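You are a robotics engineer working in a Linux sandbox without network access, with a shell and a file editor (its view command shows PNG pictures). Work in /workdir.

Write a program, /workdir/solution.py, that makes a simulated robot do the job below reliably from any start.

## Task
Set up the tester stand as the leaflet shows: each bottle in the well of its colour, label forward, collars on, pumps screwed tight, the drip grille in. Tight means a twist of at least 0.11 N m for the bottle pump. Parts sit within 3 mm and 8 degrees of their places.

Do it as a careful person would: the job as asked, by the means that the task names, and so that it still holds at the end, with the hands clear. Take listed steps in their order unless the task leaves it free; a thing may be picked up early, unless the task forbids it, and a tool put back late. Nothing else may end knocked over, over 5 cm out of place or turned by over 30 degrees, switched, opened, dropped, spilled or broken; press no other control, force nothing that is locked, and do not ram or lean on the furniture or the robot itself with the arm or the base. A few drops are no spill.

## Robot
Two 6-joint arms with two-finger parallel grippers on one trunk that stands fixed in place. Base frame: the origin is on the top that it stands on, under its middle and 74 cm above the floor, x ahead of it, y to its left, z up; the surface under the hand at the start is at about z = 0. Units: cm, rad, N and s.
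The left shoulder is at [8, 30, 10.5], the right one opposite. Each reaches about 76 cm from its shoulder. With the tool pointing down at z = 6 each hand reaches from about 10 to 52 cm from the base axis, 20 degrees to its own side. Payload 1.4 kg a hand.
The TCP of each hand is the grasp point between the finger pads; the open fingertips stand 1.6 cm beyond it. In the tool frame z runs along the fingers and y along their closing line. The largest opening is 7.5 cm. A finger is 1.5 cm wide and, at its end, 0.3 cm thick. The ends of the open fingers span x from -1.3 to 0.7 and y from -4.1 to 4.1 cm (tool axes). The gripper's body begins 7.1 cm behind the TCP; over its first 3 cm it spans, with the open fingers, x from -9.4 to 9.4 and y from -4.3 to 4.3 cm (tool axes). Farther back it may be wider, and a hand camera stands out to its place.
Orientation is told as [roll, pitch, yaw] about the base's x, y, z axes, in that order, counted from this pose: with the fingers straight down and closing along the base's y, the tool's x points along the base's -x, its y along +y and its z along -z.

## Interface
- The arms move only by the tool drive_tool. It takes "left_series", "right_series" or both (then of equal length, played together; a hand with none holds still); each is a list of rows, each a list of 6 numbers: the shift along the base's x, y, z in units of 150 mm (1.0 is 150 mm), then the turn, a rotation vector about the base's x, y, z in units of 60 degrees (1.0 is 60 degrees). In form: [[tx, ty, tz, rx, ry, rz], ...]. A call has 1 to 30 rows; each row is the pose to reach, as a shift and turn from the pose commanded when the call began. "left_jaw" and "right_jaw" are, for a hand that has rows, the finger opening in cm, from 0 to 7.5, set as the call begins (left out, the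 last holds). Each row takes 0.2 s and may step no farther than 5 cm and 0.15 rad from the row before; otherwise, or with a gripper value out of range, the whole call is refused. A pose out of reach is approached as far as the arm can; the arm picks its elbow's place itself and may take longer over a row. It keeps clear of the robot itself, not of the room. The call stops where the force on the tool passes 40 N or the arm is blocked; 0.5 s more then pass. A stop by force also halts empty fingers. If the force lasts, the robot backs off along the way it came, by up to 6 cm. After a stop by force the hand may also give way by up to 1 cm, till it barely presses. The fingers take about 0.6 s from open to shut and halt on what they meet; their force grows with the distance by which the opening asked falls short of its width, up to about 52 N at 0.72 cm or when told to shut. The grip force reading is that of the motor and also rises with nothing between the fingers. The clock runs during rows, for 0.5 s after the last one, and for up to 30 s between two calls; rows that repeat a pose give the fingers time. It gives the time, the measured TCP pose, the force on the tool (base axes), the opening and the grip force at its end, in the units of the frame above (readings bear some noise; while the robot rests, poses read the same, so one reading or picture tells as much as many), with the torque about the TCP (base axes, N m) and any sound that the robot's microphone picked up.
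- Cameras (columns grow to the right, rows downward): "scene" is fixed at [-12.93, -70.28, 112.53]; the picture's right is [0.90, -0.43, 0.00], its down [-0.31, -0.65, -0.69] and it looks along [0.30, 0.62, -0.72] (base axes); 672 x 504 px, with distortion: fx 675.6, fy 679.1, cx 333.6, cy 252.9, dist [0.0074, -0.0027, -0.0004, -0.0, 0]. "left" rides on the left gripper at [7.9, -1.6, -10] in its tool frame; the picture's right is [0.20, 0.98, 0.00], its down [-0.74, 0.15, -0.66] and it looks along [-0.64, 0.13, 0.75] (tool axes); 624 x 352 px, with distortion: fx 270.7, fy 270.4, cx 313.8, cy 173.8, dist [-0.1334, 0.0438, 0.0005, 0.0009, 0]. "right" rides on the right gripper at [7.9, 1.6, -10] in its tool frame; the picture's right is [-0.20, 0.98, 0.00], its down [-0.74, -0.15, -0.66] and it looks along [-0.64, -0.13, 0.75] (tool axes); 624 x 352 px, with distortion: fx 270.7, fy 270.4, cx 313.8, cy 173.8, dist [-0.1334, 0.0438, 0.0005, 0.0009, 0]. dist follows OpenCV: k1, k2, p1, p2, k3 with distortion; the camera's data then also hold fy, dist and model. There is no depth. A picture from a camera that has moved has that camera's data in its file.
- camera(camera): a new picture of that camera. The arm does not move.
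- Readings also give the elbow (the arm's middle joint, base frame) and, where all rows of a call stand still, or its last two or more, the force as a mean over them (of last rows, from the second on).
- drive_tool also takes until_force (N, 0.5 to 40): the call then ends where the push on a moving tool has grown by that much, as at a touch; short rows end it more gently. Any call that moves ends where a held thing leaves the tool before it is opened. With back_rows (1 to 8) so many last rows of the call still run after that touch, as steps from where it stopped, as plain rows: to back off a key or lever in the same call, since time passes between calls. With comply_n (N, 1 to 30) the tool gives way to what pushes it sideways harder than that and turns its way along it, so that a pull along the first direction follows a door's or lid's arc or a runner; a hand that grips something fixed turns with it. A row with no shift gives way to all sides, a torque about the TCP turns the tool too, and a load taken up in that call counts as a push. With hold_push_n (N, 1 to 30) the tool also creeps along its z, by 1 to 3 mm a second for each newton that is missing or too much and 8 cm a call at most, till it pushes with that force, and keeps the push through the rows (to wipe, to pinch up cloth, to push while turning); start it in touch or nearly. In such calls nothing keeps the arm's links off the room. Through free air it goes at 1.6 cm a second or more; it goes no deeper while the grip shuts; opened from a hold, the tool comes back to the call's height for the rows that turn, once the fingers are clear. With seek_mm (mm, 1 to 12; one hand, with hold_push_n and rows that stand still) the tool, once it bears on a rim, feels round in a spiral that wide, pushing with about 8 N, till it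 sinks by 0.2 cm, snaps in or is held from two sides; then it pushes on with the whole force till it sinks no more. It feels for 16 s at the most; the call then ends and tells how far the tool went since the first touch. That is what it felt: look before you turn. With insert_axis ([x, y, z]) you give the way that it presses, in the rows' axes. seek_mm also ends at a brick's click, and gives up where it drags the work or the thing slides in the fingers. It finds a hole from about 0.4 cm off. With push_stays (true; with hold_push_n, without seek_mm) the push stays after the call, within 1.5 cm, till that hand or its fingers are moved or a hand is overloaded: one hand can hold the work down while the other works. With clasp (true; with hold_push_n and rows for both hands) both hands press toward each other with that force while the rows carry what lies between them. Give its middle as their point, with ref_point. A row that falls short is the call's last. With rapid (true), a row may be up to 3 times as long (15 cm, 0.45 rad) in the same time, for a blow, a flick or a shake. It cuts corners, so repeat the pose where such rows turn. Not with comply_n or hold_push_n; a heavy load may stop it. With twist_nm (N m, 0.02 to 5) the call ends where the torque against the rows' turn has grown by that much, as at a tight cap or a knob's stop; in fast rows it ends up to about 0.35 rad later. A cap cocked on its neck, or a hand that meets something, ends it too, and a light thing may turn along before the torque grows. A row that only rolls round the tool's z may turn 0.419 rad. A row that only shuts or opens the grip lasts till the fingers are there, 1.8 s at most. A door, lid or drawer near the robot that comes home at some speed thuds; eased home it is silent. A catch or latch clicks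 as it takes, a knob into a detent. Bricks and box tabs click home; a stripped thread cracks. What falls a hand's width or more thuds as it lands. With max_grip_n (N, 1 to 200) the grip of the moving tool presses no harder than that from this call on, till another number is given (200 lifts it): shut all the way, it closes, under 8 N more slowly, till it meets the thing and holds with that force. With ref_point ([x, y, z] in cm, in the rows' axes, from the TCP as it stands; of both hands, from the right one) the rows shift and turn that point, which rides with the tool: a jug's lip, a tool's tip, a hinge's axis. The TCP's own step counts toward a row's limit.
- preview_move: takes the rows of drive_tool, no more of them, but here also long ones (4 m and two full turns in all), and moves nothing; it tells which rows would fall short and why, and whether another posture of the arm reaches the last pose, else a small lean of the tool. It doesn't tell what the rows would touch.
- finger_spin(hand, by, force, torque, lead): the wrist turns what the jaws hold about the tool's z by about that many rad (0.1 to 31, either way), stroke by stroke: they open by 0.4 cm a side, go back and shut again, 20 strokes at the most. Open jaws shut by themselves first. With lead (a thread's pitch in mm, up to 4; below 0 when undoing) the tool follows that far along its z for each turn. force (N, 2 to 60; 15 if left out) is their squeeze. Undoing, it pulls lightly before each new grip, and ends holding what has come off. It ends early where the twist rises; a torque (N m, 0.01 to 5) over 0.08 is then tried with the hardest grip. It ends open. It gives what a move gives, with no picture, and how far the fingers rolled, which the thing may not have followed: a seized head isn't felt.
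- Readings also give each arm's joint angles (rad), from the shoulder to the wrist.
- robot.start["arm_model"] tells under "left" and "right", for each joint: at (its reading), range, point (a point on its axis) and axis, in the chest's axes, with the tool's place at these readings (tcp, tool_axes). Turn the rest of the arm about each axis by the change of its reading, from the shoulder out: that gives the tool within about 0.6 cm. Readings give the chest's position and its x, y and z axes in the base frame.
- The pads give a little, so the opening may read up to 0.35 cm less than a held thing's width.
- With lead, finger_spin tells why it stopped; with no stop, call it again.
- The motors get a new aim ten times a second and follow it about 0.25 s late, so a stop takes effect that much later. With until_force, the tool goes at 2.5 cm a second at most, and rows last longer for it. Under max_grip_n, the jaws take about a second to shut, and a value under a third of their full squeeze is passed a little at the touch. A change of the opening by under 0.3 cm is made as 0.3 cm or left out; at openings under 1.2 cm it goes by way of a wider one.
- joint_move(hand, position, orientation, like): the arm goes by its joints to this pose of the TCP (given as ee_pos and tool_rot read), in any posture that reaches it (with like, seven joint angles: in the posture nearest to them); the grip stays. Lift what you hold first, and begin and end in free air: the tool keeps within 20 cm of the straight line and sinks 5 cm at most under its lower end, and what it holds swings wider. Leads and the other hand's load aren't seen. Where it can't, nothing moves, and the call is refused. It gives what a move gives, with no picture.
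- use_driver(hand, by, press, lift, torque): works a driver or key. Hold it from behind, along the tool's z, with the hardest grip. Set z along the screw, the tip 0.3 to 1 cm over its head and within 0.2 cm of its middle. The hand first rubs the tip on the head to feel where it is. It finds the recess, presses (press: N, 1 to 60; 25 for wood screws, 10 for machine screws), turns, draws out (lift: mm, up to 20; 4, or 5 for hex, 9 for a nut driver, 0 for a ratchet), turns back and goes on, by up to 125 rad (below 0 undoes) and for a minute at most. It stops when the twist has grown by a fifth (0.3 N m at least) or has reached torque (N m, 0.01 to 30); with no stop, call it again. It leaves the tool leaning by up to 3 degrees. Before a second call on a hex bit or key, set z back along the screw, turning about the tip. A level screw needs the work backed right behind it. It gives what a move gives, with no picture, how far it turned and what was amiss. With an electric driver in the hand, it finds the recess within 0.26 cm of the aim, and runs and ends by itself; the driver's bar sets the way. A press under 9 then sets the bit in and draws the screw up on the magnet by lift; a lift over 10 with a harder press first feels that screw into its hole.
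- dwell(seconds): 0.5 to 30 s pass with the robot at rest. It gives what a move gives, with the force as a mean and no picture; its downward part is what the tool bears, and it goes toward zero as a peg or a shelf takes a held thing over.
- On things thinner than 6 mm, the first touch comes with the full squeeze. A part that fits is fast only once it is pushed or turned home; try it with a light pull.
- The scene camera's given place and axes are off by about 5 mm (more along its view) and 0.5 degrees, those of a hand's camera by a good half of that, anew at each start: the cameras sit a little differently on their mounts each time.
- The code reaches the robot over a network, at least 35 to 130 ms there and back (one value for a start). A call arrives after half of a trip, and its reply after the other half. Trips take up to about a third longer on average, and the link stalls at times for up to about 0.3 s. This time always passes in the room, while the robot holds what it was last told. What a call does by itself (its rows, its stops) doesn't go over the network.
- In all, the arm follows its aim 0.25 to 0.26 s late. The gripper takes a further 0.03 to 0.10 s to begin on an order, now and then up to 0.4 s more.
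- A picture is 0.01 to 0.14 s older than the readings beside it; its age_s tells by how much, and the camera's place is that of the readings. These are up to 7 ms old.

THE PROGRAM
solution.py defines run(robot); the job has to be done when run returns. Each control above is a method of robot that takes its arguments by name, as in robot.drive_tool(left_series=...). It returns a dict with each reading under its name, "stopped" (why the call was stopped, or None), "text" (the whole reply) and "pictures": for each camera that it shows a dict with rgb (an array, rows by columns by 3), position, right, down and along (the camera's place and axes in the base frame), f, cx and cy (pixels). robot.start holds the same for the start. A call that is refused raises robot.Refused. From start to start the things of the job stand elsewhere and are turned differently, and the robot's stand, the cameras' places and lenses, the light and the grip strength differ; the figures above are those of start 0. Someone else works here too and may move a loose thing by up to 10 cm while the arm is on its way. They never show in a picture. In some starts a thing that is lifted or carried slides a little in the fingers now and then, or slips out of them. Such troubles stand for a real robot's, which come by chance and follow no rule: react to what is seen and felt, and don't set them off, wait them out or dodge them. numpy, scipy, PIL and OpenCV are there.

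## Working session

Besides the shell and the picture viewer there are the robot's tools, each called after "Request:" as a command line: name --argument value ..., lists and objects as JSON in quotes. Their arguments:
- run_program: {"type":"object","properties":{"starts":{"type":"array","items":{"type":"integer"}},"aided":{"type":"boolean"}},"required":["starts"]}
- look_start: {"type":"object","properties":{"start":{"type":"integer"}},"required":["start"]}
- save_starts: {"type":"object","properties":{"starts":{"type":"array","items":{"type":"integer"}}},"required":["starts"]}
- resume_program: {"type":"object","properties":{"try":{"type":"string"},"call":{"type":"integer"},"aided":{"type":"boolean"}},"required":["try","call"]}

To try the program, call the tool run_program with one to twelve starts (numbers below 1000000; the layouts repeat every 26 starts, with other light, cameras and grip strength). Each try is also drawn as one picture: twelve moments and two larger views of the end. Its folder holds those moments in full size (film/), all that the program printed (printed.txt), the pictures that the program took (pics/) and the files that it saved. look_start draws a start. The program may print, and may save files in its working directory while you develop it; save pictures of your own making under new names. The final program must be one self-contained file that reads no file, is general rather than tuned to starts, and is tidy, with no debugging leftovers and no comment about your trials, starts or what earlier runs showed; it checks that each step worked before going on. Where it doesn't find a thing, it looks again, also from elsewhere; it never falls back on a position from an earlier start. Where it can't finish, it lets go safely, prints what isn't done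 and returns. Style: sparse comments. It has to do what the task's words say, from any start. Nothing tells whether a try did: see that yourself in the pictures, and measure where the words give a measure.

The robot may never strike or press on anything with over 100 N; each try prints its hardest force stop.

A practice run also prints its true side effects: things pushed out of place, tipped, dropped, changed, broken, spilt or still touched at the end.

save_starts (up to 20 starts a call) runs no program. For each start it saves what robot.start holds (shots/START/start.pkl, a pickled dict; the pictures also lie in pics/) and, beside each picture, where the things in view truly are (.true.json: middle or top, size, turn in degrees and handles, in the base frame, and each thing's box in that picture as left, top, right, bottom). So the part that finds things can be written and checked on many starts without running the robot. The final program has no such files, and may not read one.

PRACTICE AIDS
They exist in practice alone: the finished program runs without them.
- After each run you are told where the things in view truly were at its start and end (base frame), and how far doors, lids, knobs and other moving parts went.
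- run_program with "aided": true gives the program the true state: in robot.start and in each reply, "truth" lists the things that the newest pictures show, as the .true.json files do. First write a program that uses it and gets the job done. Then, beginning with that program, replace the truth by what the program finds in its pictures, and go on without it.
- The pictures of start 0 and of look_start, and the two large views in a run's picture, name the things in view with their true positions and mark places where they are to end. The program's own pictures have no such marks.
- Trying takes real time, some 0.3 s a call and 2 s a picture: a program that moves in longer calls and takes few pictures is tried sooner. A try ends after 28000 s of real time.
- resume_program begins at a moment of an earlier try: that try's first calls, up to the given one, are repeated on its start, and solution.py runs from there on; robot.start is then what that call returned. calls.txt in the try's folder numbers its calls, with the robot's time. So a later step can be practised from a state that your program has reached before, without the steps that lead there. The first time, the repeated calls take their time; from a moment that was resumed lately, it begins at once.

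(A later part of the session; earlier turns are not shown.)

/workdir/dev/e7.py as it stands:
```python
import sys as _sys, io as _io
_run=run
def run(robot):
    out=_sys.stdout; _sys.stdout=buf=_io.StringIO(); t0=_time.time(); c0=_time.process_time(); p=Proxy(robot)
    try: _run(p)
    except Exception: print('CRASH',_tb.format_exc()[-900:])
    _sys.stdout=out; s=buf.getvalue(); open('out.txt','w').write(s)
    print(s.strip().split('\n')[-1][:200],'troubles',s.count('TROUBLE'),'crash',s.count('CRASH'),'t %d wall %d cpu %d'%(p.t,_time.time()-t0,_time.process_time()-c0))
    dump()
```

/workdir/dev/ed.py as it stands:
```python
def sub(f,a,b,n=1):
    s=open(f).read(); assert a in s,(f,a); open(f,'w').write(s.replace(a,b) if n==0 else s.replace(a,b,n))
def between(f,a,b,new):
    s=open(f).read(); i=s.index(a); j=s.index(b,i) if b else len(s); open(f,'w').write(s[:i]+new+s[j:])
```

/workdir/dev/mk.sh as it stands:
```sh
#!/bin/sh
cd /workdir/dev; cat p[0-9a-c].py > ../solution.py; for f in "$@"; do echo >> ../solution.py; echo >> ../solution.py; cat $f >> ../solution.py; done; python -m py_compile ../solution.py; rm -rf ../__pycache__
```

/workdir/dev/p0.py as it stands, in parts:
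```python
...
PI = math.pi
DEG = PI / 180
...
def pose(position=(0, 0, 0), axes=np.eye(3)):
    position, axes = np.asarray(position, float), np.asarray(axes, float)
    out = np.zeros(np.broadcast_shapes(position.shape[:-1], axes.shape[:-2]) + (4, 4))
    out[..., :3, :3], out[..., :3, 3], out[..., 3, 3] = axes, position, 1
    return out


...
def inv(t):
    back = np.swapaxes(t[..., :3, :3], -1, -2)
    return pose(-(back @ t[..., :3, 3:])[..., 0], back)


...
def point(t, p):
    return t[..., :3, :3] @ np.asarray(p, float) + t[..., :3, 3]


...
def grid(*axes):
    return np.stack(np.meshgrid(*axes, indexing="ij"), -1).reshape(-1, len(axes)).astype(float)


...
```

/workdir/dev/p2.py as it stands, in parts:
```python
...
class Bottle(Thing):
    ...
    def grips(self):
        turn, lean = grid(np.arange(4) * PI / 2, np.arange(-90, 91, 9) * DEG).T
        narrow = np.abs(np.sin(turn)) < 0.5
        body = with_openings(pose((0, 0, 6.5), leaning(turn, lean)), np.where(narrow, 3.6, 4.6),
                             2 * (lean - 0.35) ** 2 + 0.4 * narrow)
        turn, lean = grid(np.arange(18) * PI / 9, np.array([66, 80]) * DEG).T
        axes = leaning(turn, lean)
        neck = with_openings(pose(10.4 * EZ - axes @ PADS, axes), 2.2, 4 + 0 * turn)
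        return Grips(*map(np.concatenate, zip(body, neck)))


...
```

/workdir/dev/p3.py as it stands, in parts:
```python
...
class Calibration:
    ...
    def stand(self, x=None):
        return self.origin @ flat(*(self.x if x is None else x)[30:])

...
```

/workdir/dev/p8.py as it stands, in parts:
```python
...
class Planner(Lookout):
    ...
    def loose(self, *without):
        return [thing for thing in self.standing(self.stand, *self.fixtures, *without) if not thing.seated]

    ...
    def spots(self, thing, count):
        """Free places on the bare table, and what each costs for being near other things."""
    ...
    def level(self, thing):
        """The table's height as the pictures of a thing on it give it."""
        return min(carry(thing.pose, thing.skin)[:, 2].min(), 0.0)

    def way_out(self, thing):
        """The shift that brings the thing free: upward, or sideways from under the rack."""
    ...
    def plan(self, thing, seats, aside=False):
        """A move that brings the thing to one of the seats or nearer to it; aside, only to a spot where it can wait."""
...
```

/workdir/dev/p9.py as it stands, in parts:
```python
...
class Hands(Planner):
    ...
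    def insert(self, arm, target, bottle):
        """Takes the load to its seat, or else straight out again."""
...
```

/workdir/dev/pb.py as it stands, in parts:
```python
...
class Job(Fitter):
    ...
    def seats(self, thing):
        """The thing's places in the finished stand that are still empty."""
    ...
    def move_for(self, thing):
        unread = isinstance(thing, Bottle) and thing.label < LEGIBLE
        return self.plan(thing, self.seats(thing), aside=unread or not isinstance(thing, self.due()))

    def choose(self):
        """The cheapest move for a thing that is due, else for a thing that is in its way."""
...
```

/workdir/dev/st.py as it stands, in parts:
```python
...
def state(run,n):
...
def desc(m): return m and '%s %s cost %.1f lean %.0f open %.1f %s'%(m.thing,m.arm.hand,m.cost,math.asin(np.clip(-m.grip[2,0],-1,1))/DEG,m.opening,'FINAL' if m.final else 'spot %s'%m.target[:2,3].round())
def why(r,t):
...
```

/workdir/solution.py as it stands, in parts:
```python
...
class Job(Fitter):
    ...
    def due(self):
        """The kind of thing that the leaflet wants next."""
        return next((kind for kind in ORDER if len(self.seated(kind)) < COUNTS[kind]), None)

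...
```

```bash
cd /workdir/dev; cat > /tmp/q.py <<'E'
import sys; sys.path.insert(0,'/workdir/dev')
from st import *
r,d,L,l=state('019_start10',350)
for t in r.loose():
    if isinstance(t,Bottle):
        print(t,t.pose.round(2),t.sure,t.label); t.sure=True; why(r,t); print(r.level(t), r.way_out(t))
        sp,c=r.spots(t,400); print(len(sp),c.min(),(sp[:,2,2]>.9).sum())
        print(desc(r.move_for(t)))
        print(desc(r.plan(t,r.seats(t),aside=True)))
E
python /tmp/q.py
```

```text
pink bottle [[  0.02  -0.01   1.    47.62]
 [ -0.     1.     0.01 -33.14]
 [ -1.    -0.     0.02   1.79]
 [  0.     0.     0.     1.  ]] False 1
pink bottle at [41.7 23.3  1.9] axis [-0.    1.    0.02] spout [ 0.    0.02 -1.  ] 240 grips
  left 0 reachable; 0 free
  right 0 reachable; 0 free
-0.47677766657119913 [0.  0.  3.5]
351 0.0 228
None
None
```

```bash
cd /workdir/dev; python - <<'E'
from ed import *
sub('p2.py',"""        turn, lean = grid(np.arange(4) * PI / 2, np.arange(-90, 91, 9) * DEG).T
""","""        widest = 135 if self.tilt > 1.2 else 90
        turn, lean = grid(np.arange(4) * PI / 2, np.arange(-widest, widest + 1, 9) * DEG).T
""")
sub('p2.py',"2 * (lean - 0.35) ** 2 + 0.4 * narrow)","np.minimum(2 * (lean - 0.35) ** 2, 7) + 0.4 * narrow)")
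E
python /tmp/q.py; cat p7.py
```

```text
pink bottle [[  0.02  -0.01   1.    47.62]
 [ -0.     1.     0.01 -33.14]
 [ -1.    -0.     0.02   1.79]
 [  0.     0.     0.     1.  ]] False 1
pink bottle at [41.7 23.3  1.9] axis [-0.    1.    0.02] spout [ 0.    0.02 -1.  ] 320 grips
  left 0 reachable; 0 free
  right 12 reachable; 6 free
    lean 63 open 4.7 [1.06 2.25 1.06] [(np.float64(1.31), 'leaflet'), (np.float64(4.0), 'blue bottle')]
    lean 72 open 4.7 [1.  1.2 1. ] [(np.float64(1.26), 'leaflet'), (np.float64(4.0), 'blue bottle')]
    lean 54 open 4.7 [1.11 0.84 1.15] [(np.float64(1.28), 'rack'), (np.float64(3.68), 'leaflet')]
-0.47677766657119913 [0.  0.  3.5]
351 0.0 228
pink bottle right cost 20.8 lean 54 open 6.0 spot [-0. 12.]
pink bottle right cost 19.1 lean 72 open 4.7 spot [ -8. -22.]


# ---------------------------------------------------------------- keeping track of the things

JITTER = np.diag(np.square([0.25, 0.25, 0.18, 0.012, 0.012, 0.02]))
LEGIBLE = 0.35


class Lookout(Rig):
    """Finds the things, and finds them again when they have moved. A thing is sure once it was seen well from near."""

    def __init__(self, robot):
        super().__init__(robot)
        self.random, self.blanks = np.random.default_rng(0), {}
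        self.tags = np.zeros((4, 4))
        self.cells, self.scanned, self.bare = np.zeros((0, 3)), np.zeros(0), 0.0

    def of_kind(self, kind, colour=None):
        return [thing for thing in self.things if isinstance(thing, kind) and colour in (None, thing.colour)]

    def missing(self):
        wanted = [(Bottle, colour, 1) for colour in COLOURS] + [(Collar, None, 4), (Pump, None, 4), (Grille, None, 1)]
        return [(kind, colour) for kind, colour, count in wanted if sum(t.sure for t in self.of_kind(kind, colour)) < count]

    def on_table(self, points):
        """Whether points lie on the table round the stand, where an arm can get at them."""
        x, y, _ = carry(inv(self.stand.pose), points).T
        out = np.min([norm(points[:, :2] - base[:2]) for base in BASES.values()], 0)
        return (np.abs(x + 4) < 60) & (np.abs(y + 4) < 34) & (out > 7) & (out < 80) & (norm(points[:, :2]) > 6)

    def is_bare(self, points):
        """Whether the table itself has been seen all round under points."""
        bare = cv2.erode(cv2.morphologyEx(self.bare, cv2.MORPH_CLOSE, np.ones((5, 5))), np.ones((7, 7)))
        return sample(bare, (points[..., :2] - AREA[0])[..., ::-1]) > 0.7

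    def floors(self, picture, uv, z):
        """The points seen at a pixel that are z above the table or above the stand's top."""
        spots = [picture.on_level(uv, z + level)[0] for level in (0, Stand.TOP)]
        low, high = [(np.abs(point(inv(self.stand.pose), p)[:2]) < (Stand.LENGTH, Stand.DEPTH)).all() for p in spots]
        return spots[1:] if low else spots if high else spots[:1]

    def in_view(self, picture, thing):
        marks = carry(thing.pose, thing.skin)
        return np.mean(picture.shows(picture.project(marks)) & ~self.covers(thing).block(picture.pose[:3, 3], marks))

    def unexplained(self, picture, kind):
        mask = picture.hidden.copy()
        clouds = [corners(s) for t in self.standing() if t.sure and isinstance(t, (kind, Leaflet)) for s in t.solids()]
        clouds += [corners(s) for arm in self.arms.values() if arm.load for s in arm.load.solids(arm.tool @ arm.grip)]
        if kind in (Bottle, Collar):
            clouds.append(carry(self.stand.pose, grid([-15, 15], [-0.9, 0.2], [Stand.TOP])))
            if point(inv(self.stand.pose), picture.pose[:3, 3])[1] < -Stand.DEPTH:
                clouds.append(carry(self.stand.pose, grid([-16, 16], [-Stand.DEPTH], [0, Stand.TOP])))
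        for cloud in clouds:
            picture.hide(cloud, 2, mask)
        return mask < 0.5

    def candidates(self, picture, kind, colour):
        """Things of one kind, fitted to what is still unexplained in the picture."""
        covers = self.covers()
        for starts, spread in GUESSES[kind](picture, self.unexplained(picture, kind), colour, self.floors):
            thing = kind(starts[0], colour)
            if self.on_table(thing.centre[None])[0] and self.in_view(picture, thing) > 0.15:
                fit = fit_thing(thing, picture, starts, spread, 1.8 if kind is Bottle else 0.9, covers)
                thing.pose, thing.spread = fit.pose, fit.covariance
                thing.merit = fit.quality ** 2 * fit.share * thing.odds(fit.pose) * min(picture.scale(thing.centre), 14)
                if fit.quality > (0.2 if kind is Grille else 0.38) and fit.support > 6:
                    yield thing, fit

    def judge(self, thing, fit, picture):
        """Reads a bottle's label or a pump's spout, and tells whether the picture leaves no doubt about the thing."""
        scale = picture.scale(thing.centre)
        if isinstance(thing, Pump) and scale > 11 and fit.quality > 0.4:
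            turn = spout_turn(picture, thing.pose, [t for t in self.of_kind(Pump) if t.sure and norm(t.centre - thing.centre) > 2.5])
            if abs(turn) > 0.35:
                other = Fit(thing.draw, thing.pose @ flat(0, 0, turn), [picture], thing.spread + JITTER, (3, 2, 2), covers=self.covers(thing))
                thing.pose = other.pose if other.support > fit.support + 5 else thing.pose
        if isinstance(thing, Bottle) and scale > 6.5 and fit.quality > 0.5:
            thing.label += label_evidence(picture, thing, self.covers(thing))
            if thing.label < 0:
                thing.pose, thing.label = thing.pose @ flat(0, 0, PI), -thing.label
        if isinstance(thing, Grille):
            return fit.quality > 0.55 and fit.share > 0.4 and scale > 7 and count_slots(picture, thing.pose, self.covers(thing)) == 0
        eased = 0.04 * min(len(thing.views), 3)
        return (fit.quality > 0.58 - eased and fit.share > 0.6 - 1.5 * eased and scale > 9 - 12 * eased
                and (thing.label > LEGIBLE or len(thing.views) > 2 or not isinstance(thing, Bottle)))

    def discover(self, picture, kind, colour):
        found = sorted(self.candidates(picture, kind, colour), key=lambda item: -item[0].merit)
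        stale = [old for old in self.of_kind(kind, colour) if not old.sure]
        apart = {Grille: 15.0, Bottle: 5.0}.get(kind, 2.8)
        for thing, fit in found:
            rivals = [old for old in self.of_kind(kind, colour) if norm(old.centre - thing.centre) < apart]
            if any(old not in stale for old in rivals):
                continue
            stale = [old for old in stale if old not in rivals]
            for old in rivals:
                if isinstance(thing, Bottle) and old.pose[:3, 0] @ thing.pose[:3, 0] < 0:
                    thing.pose = thing.pose @ flat(0, 0, PI)
                thing.views, thing.failures, thing.tried = old.views, old.failures, old.tried
                thing.label = old.label * (abs(old.pose[:3, 0] @ thing.pose[:3, 0]) > 0.85)
            thing.sure = self.judge(thing, fit, picture) and (kind, colour) in self.missing()
            if thing.sure or all(thing.merit > 0.8 * old.merit for old in rivals):
                self.things = [old for old in self.things if old not in rivals] + [thing]
        for old in stale:
            if picture.camera != "scene" and picture.scale(old.centre) > 6 and self.in_view(picture, old) > 0.7:
                old.merit *= 0.3
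        keep = (kind, colour) in self.missing()
        self.things = [t for t in self.things if t.sure or t not in self.of_kind(kind, colour) or (keep and t.merit > 0.15)]

    def refit(self, thing, picture, slack=1.0):
        """Fits a known thing anew; None where the picture shows too little of it."""
        if self.in_view(picture, thing) < 0.2:
            return None
        starts = [thing.pose] + ([align_grille(picture, thing.pose, 0.6)] if isinstance(thing, Grille) else [])
        fit = fit_thing(thing, picture, starts, thing.spread + slack ** 2 * JITTER, 0.5 + 0.3 * slack, self.covers(thing), thing.pose)
        return fit if fit.share > 0.2 and fit.expected > 10 else None

    def check(self, thing, picture):
        """Follows a sure thing in a new picture; tells whether it was seen where it should be."""
        scale = picture.scale(thing.centre)
        if picture.camera == "scene":
            fit = self.refit(thing, picture, 2.0)
        else:
            fit = self.refit(thing, picture) if scale > 7 else None
        if fit is None:
            return False
        if fit.quality > 0.42 and fit.strain < 5:
            if scale > 8 and picture.camera != "scene" and fit.share > 0.3:
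                thing.pose, thing.spread = fit.pose, fit.covariance
                self.judge(thing, fit, picture)
            return True
        if fit.share > 0.5 and (scale > 9 or fit.quality < (0.03 if isinstance(thing, Grille) else 0.2)):
            self.doubt(thing)
        return False

    def doubt(self, thing):
        """The thing may have moved: it is looked for anew, beginning round its last place."""
        thing.sure, thing.seated, thing.merit, thing.label, thing.views = False, False, 1.5, 0.0, []
        self.scanned *= np.where(norm(self.cells - thing.centre) < 16, 0.0, 0.8)

    def notice(self, picture):
        """Brings all that is known up to date with a picture; gives the things that it confirms."""
        confirmed = [t for t in self.standing(self.stand, *self.fixtures) if t.sure and not t.seated and self.check(t, picture)]
        for kind, colour in self.missing():
            self.discover(picture, kind, colour)
        eye = picture.pose[:3, 3]
        seen = picture.shows(picture.project(self.cells)) & ~self.covers().block(eye, self.cells)
        sharpness = np.minimum(picture.scale(self.cells) * np.sqrt(np.abs(unit(eye - self.cells)[:, 2])) / 7, 1)
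        self.scanned = np.maximum(self.scanned, seen * sharpness * (0.6 if picture.camera == "scene" else 1))
        xs, ys, uv = from_above(picture, 1.0, 0.0)
        hidden = self.covers().block(eye, grid(xs, ys, [0])).reshape(uv.shape[:2]) | ~picture.shows(uv)
        self.bare = np.maximum(self.bare, sample(picture.mask("table"), uv) * ~hidden, dtype=np.float32)
        for fixture in self.fixtures:
            if isinstance(fixture, (Rack, Leaflet)) and picture.camera != "scene" and picture.scale(fixture.centre) > 5:
                fit = fit_thing(fixture, picture, [fixture.pose], fixture.spread + JITTER * 0.2, 2.0, self.covers(fixture))
                if fit.quality > 0.45 and fit.support > 15:
                    fixture.pose, fixture.spread = flat(*fit.pose[:2, 3], yaw_of(fit.pose)), fit.covariance + JITTER * 0.5
        return confirmed

    def best_view(self, arms, points, gain, avoid=()):
        """The arm and posture whose picture gains most; gain(scales, directions) rates each point from each posture."""
        options = []
        for arm in arms:
            pool, blank = self.pools[arm.hand], self.blanks[arm.hand]
            pool = pool[self.random.random(len(pool)) < min(1.0, 150 / len(points) + 0.2)]
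            cameras = forward(arm.hand, pool) @ self.calibration.mount(arm.hand)
            local = carry(inv(cameras), points)
            scales = blank.focal[0] / norm(local) * blank.shows(blank.lens(local))
            directions = unit(cameras[:, None, :3, 3] - points)
            effort = 1 + travel(arm.q, pool) / 45 + 0.25 * (not self.other(arm).parked)
            for q in avoid:
                effort *= 1 + 3 * np.exp(-0.5 * (norm(pool - q) / 0.7) ** 2)
            gains = gain(scales, directions) / effort[:, None]
            best = np.argsort(-gains.sum(1))[:90]
            best = best[self.room(arm).clearance(pool[best], arm.balls(7.5)) > 2.3][:25]
            options += [(gains[k], cameras[k, :3, 3], arm, pool[k]) for k in best]
        covers = Covers([s for t in self.standing() if t.sure and not isinstance(t, Collar) for s in t.solids()])
        worth = [gains[~covers.block(eye, points)].sum() for gains, eye, _, _ in options]
        if not options or max(worth) <= 0:
            raise Trouble("no free place to look from")
        return options[int(np.argmax(worth))][2:]

    def look_from(self, arm, q):
        self.go(arm, q, 7.5)
        picture = self.look(arm.hand)
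        return picture, self.notice(picture)

    def look_for(self, kinds):
        """One more picture, from where it helps most with unsure things of these kinds and with unseen table."""
        lacking = [(kind, colour) for kind, colour in self.missing() if kind in kinds]
        unsure = [t for t in self.things if not t.sure and (type(t), t.colour) in lacking]
        unsure = sorted(unsure, key=lambda t: -t.merit * 0.6 ** len(t.views))[:14]
        marks = [carry(t.pose, t.skin[np.linspace(0, len(t.skin) - 1, 6).astype(int)] * 1.15) + 0.4 * EZ for t in unsure]
        if self.scanned.mean() > 0.85:
            self.scanned *= 0.4

        def gain(scales, directions):
            gains = np.zeros(scales.shape)
            for k, thing in enumerate(unsure):
                own = slice(6 * k, 6 * k + 6)
                way = directions[:, own].mean(1)
                appeal = min(thing.merit, 2.0) * 0.6 ** len(thing.views) * (0.3 + (scales[:, own] > 0).mean(1) ** 3)
                for earlier in thing.views:
                    appeal = appeal * np.minimum(0.15 + angle_between(way, earlier), 1)
                if isinstance(thing, Bottle):
                    appeal = appeal * (0.3 + np.minimum(1.4 * np.abs(way @ thing.pose[:3, 1]), 0.7))
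                gains[:, own] = appeal[:, None] * np.clip((scales[:, own] - 5) / 6, 0, 1) ** 2
            rest = slice(6 * len(unsure), None)
            sharpness = np.minimum(scales[:, rest] * np.sqrt(np.abs(directions[:, rest, 2])) / 7, 1)
            gains[:, rest] = 0.06 * np.maximum(sharpness - self.scanned, 0) * (1.2 - self.scanned)
            return gains

        arm, q = self.best_view(self.arms.values(), np.concatenate(marks + [self.cells]), gain)
        self.go(arm, q, 7.5)
        picture = self.look(arm.hand)
        for thing in unsure:
            if picture.scale(thing.centre) > 6 and picture.shows(picture.project(thing.centre)):
                thing.views.append(unit(picture.pose[:3, 3] - thing.centre))
        self.notice(picture)

    def search(self, *kinds, pictures=30):
        """Looks round until all things of these kinds are sure."""
        for _ in range(pictures):
            if not any(kind in kinds for kind, _ in self.missing()):
                return True
            self.look_for(kinds)
        return False

    def find_stand(self):
        fits = []
        for swings in ((0.8, 0.8), (1.6, 1.6), (0.0, 0.0), (1.6, 0.0), (0.0, 1.6)):
            for arm, swing in zip(self.arms.values(), swings):
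                arm.glide([self.resting(arm, 0.0), self.resting(arm, swing)], jaw=7.5)
                arm.parked = swing == 0.8
            picture = self.look("scene")
            guesses = guess_stands(picture)
            fits.append(fit_thing(Stand(guesses[0]), picture, guesses, (2, 2, 0.8, 0.009, 0.009, 0.06), 1.5))
            if fits[-1].quality > 0.42 and fits[-1].share > 0.8:
                break
        fit = max(fits, key=lambda fit: fit.quality * fit.share)
        if fit.quality * fit.share < 0.2:
            raise Trouble("the stand is not in sight")
        self.stand = Stand(flat(*fit.pose[:2, 3], yaw_of(fit.pose)))
        self.stand.sure, self.calibration.origin = True, self.stand.pose

    def read_tags(self, picture):
        """Notes the colours of the tags in front of the wells; the wells get theirs once three are plain."""
        uv = picture.project(carry(self.stand.pose, Stand.TAGS[:, None] + grid([-1.5, -0.5, 0.5, 1.5], [0], [0])))
        self.tags += [(sample(picture.mask(colour), uv) * picture.shows(uv)).mean(1) for colour in COLOURS]
        order = max(itertools.permutations(range(4)), key=lambda order: self.tags[order, range(4)].sum())
        if (self.tags[order, range(4)] > 0.6 * self.tags.sum(0) + 0.2).sum() >= 3:
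            self.stand.colours = [COLOURS[k] for k in order]

    def get_bearings(self):
        """Finds the stand and what is round it, and learns how the cameras sit on the hands."""
        fingers = {hand: [self.develop(hand, self.robot.start["pictures"][hand])] for hand in HANDS}
        self.find_stand()
        for hand in HANDS:
            fingers[hand].append(self.develop(hand, self.robot.camera(camera=hand)["pictures"][hand]))
            self.calibration.see_fingers(hand, fingers[hand])
            blank = self.blanks[hand] = fingers[hand][1]
            blank.hidden, blank.pose = np.zeros_like(blank.hidden), self.calibration.mount(hand)
            blank.hidden[:8], blank.hidden[290:], blank.hidden[:, :10], blank.hidden[:, -10:] = 1, 1, 1, 1
            for cloud in finger_clouds(7.5):
                blank.hide(cloud, 8)
        cells = grid(*(np.arange(*ends, 3.5) for ends in AREA.T), [1.2])
        scene, at = self.look("scene"), self.stand.pose
        leaflet, rack = Leaflet(at), Rack(at @ Rack.BESIDE_STAND)
        starts = [at @ flat(x, y, 0.03) for x in np.arange(-14, 23, 4) for y in (27, 30, 33)]
        fit = fit_thing(leaflet, scene, starts, (3, 2, 0.1, 0.003, 0.003, 0.08), 3)
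        leaflet.pose, leaflet.spread = fit.pose, np.diag(np.square((1.5, 1.5, 0.1, 0.003, 0.003, 0.03)))
        rack.spread = np.diag(np.square((0.4, 0.4, 0.1, 0.003, 0.003, 0.01)))
        self.fixtures = [leaflet, rack, Wall(at @ flat(0, max((inv(at) @ fit.pose)[1, 3], 30) + 11)), Cartons(at @ Cartons.BESIDE_STAND)]
        for fixture in self.fixtures:
            fixture.sure = True
        inside = np.min([distance_to(s, cells) for t in self.fixtures for s in t.solids()], 0) < 0.5
        cells[distance_to(self.stand.solids()[0], cells) < 0, 2] += Stand.TOP
        self.cells = cells[self.on_table(cells) & ~inside]
        self.scanned = np.zeros(len(self.cells))
        self.notice(scene)

    def calibrate_both(self):
        for arm in sorted(self.arms.values(), key=lambda arm: norm(BASES[arm.hand] - self.stand.pose[:3, 3])):
            self.calibrate(arm)
        if "tag" in self.stand.colours:
            raise Trouble("the colours of the wells can't be read")

    def calibrate(self, arm):
        marks = np.r_[Stand.TAGS, Stand.TAGS, grid([-16, 16], [-6, 6], [Stand.TOP])] + 0.3 * EZ
        visited = []
        while len(visited) < 8 and (sum(s[0] == arm.hand for s in self.calibration.sightings) < 4 or "tag" in self.stand.colours):
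            _, q = self.best_view([arm], carry(self.stand.pose, marks), lambda scales, directions: np.minimum(scales, 11)
                                  * np.minimum(directions[..., 2], 0.7), visited)
            visited.append(q)
            self.read_tags(self.look_from(arm, q)[0])
            if len(visited) == 2:
                self.notice(self.look("scene"))
```

```bash
cd /workdir/dev; grep -n "TROUBLE" ../runs/019_start5/out.txt | head -12; grep -n "TROUBLE" ../runs/019_start3/out.txt | head -30; cat tr.py; cat lib.py | head -60
```

```text
5:#48 TROUBLE the grille is not seen where it was 
45:#175 TROUBLE no bottle can be taken 
48:#177 TROUBLE no bottle can be taken 
50:#177 TROUBLE no bottle can be taken 
53:#179 TROUBLE no bottle can be taken 
55:#179 TROUBLE no bottle can be taken 
58:#181 TROUBLE no bottle can be taken 
60:#181 TROUBLE no bottle can be taken 
63:#185 TROUBLE no bottle can be taken 
65:#185 TROUBLE no bottle can be taken 
68:#187 TROUBLE no bottle can be taken 
70:#187 TROUBLE no bottle can be taken 
5:#120 TROUBLE no grille can be taken 
29:#232 TROUBLE the orange bottle is not seen where it was 
36:#243 TROUBLE the orange bottle has slid in the fingers 
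66:#349 TROUBLE the collar is not seen where it was 
69:#351 TROUBLE the collar is not seen where it was 
87:#427 TROUBLE no collar can be taken 
90:#429 TROUBLE no collar can be taken 
92:#429 TROUBLE no collar can be taken 
146:#648 TROUBLE no pump can be taken 
164:#698 TROUBLE no pump can be taken 
167:#718 TROUBLE the pump can't be taken as planned 
179:#774 TROUBLE the left arm was stopped: stopped in row 3 (left hand): the force on the tool passed its limit at 45 N (the re 
182:#796 TROUBLE the left arm was stopped: stopped in row 5 (left hand): the force on the tool passed its limit at 44 N (the re 
185:#818 TROUBLE the left arm was stopped: stopped in row 3 (left hand): the force on the tool passed its limit at 44 N (the re 
188:#839 TROUBLE the left arm was stopped: stopped in row 4 (left hand): the force on the tool passed its limit at 48 N (the re 
192:#860 TROUBLE the left arm was stopped: stopped in row 5 (left hand): the force on the tool passed its limit at 44 N (the re 
195:#886 TROUBLE the left arm was stopped: stopped in row 2 (left hand): the force on the tool passed its limit at 43 N (the re 
198:#898 TROUBLE the left arm was stopped: stopped in row 5 (left hand): the force on the tool passed its limit at 47 N (the re 
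201:#903 TROUBLE the left arm was stopped: stopped in row 4 (left hand): the force on the tool passed its limit at 45 N (the re 
205:#910 TROUBLE the left arm was stopped: stopped in row 22 (left hand): the force on the tool passed its limit at 40 N (the r 
208:#915 TROUBLE the left arm was stopped: stopped in row 5 (left hand): the force on the tool passed its limit at 44 N (the re 
224:#984 TROUBLE the left hand can't turn the pump 
232:#1052 TROUBLE no pump can be taken 
243:#1099 TROUBLE no pump can be taken 
264:#1145 TROUBLE no pump can be taken 
281:#1195 TROUBLE no pump can be taken 
304:#1242 TROUBLE no pump can be taken 
322:#1286 TROUBLE no pump can be taken 
343:#1334 TROUBLE no pump can be taken 
362:#1383 TROUBLE no pump can be taken 
from lib import *
def truth(start):
    D={}
    for f in sorted(glob.glob('/workdir/shots/%d/pics/*.true.json'%(start%26))):
        for t in json.load(open(f))['things']: D[(t['name'],tuple(t['centre']))]=t
    return list(D.values())
KN={'Bottle':'tester bottle','Collar':'collar','Pump':'pump','Grille':'grille','Stand':'stand','Leaflet':'leaflet','Rack':'rack'}
def compare(things,start):
    T=truth(start)
    for k,c,P,sure in things:
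        C=[t for t in T if KN.get(k,'zz') in t['name']]
        if not C: continue
        t=min(C,key=lambda t:norm(np.array(t['centre'][:2])-P[:2,3]))
        if k=='Pump': ctr=point(P,(.73,0,-1.45)); print(k,sure,(ctr-t['centre']).round(1),'tilt %.0f/%d'%(angle_between(P[:3,2],EZ)/DEG,t['tilt']))
        else: print(k,c,sure,(P[:2,3]-t['centre'][:2]).round(2),'z %.2f'%(P[2,3]-t['foot_top_z'][0]),'yaw %.1f'%(wrap(yaw_of(P)-t['yaw']*DEG)/DEG) if k!='Collar' else '')
if __name__=='__main__':
    import sys
    d=pickle.load(open(glob.glob('/workdir/runs/%s/s0.pkl'%sys.argv[1])[0],'rb'))
    compare([(k,v['colour'],v['pose'],v['sure']) for k,v in d['things']],int(sys.argv[2]))
from u import *
import glob,time
for _f in sorted(glob.glob('/workdir/dev/p[0-9a-c].py')): exec(compile(open(_f).read(),_f,'exec'))
def rd(o,h): return pose(o[h+'_ee_pos'],Rotation.from_euler('xyz',o[h+'_tool_rot']).as_matrix()@TOOL_DOWN)
def overlay(pic,draw,T,im=None,k=1,box=(0,0),col=(255,0,0)):
    e=Edges(pic,inv(pic.pose)@T); draw(e)
    for _,P,_,_ in e.parts:
        for p in e.pixels(P): cv2.circle(im,(int(round((p[0]-box[0])*k)),int(round((p[1]-box[1])*k))),1 if k>2.5 else 0,col,-1)
    return im
def crop(pic,P,r,k,items=(),gain=1.3,flip=True):
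    c=pic.project([P])[0].round().astype(int); box=(c[0]-r,c[1]-r,c[0]+r,c[1]+r); im=zoom(pic.raw,box,k,0,gain)
    for d,T in items: overlay(pic,d,T,im,k,box)
    return im[::-1,::-1].copy() if flip and pic.raw.shape[0]==352 else im
def tile(L,n): return vcat([hcat(L[i:i+n]) for i in range(0,len(L),n)])
def unpack(d):
    p=Picture.__new__(Picture); p.__dict__.update(d); p.masks={}; return p
def shapefit(make,p0,insts,spread,steps=None,iters=4):
    """insts: list of [T, pics]"""
    K=list(p0); x=np.array([p0[k] for k in K],float)
    for it in range(iters):
        H=np.eye(len(K))/.3**2; g=np.zeros(len(K)); Q=[]
        for I in insts:
            draw=make(dict(zip(K,x))); f=Fit(draw,I[0],I[1],spread,(4,3,2,2) if it else (8,5,3,2)); I[0]=f.pose; Q.append(f.quality)
            Hn=np.zeros((len(K)+6,)*2); gn=np.zeros(len(K)+6)
            for pic in I[1]:
                def pts(xx,T):
                    e=Edges(pic,inv(pic.pose)@T); make(dict(zip(K,xx)))(e); return e
                e=pts(x,I[0]); F=e.search(3)
                if not F: continue
                P,N,U,w=F; uv=e.pixels(P); r=np.sum((uv-U)*N,1); J=[]
                for k in range(len(K)):
                    e2=pts(x+.02*np.eye(len(K))[k],I[0]); P2=np.concatenate([a[1] for a in e2.parts]); N2=np.concatenate([a[2] for a in e2.parts]); u2=e2.pixels(P2)
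                    j=(norm(P[:,None]-P2)+(N@N2.T<.9)*9).argmin(1); J.append(np.clip(np.sum((u2[j]-uv)*unit(N+N2[j]),1)/.02,-30,30)*(norm(P-P2[j])<.3))
                for k in range(6): J.append(np.sum((pic.project(carry(displaced(I[0],1e-3*np.eye(6)[k]),P))-uv)*N,1)/1e-3)
                J=np.array(J).T; W=w/(1+(r/.8)**2); Hn+=J.T@(J*W[:,None]); gn+=J.T@(W*r)
            n=len(K); Hn[n:,n:]+=np.diag(np.array(spread,float)**-2); A=Hn[:n,n:]@np.linalg.inv(Hn[n:,n:]); H+=Hn[:n,:n]-A@Hn[n:,:n]; g+=gn[:n]-A@gn[n:]
        x=x-np.linalg.solve(H,g)
    print({k:round(float(v),3) for k,v in zip(K,x)},'sd',np.sqrt(np.diag(np.linalg.inv(H))),'q',np.round(Q,2))
    return dict(zip(K,x))
def near_pics(P,c,n,h):
    L=[p for p in P if p.camera==h and p.shows(p.project(c+grid([-2,2],[-2,2],[0]))).all()]
    return sorted(L,key=lambda p:norm(p.pose[:3,3]-c))[:n]
```

```bash
cd /workdir/dev; cat > /tmp/q.py <<'E'
import sys; sys.path.insert(0,'/workdir/dev')
from st import *
for run,n in (('019_start5',175),('019_start3',648),('019_start3',427),('019_start3',120)):
    r,d,L,l=state(run,n); print(run,n,r.due().__name__)
    for t in r.loose():
        if t.sure and (isinstance(t,r.due())): print('  ',t,point(inv(r.stand.pose),t.centre).round(1))
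    for k in range(4):
        t0=time.time(); m=r.choose(); print(k,desc(m),m and point(inv(r.stand.pose),m.thing.centre).round(1),'%.1fs'%(time.time()-t0))
        if m: break
        for t in r.things: t.sure=True
E
python /tmp/q.py
```

```text
019_start5 175 Bottle
0 None None 0.0s
1 None None 0.8s
2 pump left cost 32.6 lean -85 open 2.2 spot [-39.  15.] [13.2  2.9  3.5] 2.0s
019_start3 648 Pump
   pump [ 2.4 13.   1.3]
   pump [ 3.  16.3  1.1]
0 None None 3.8s
1 None None 12.4s
2 pump left cost 21.6 lean 80 open 2.2 spot [ -8. -25.] [ 3.  16.3  1.1] 12.0s
019_start3 427 Collar
0 None None 0.0s
1 None None 1.4s
2 None None 1.3s
3 None None 1.4s
019_start3 120 Grille
   grille [-44.5 -15.    0.3]
0 grille left cost 6.4 lean 8 open 6.0 FINAL [-44.5 -15.    0.3] 0.1s
```

```bash
cd /workdir/dev; ./mk.sh dv.py e7.py && python -m pyflakes ../solution.py 2>/dev/null | head
```

```text
(no output)
```

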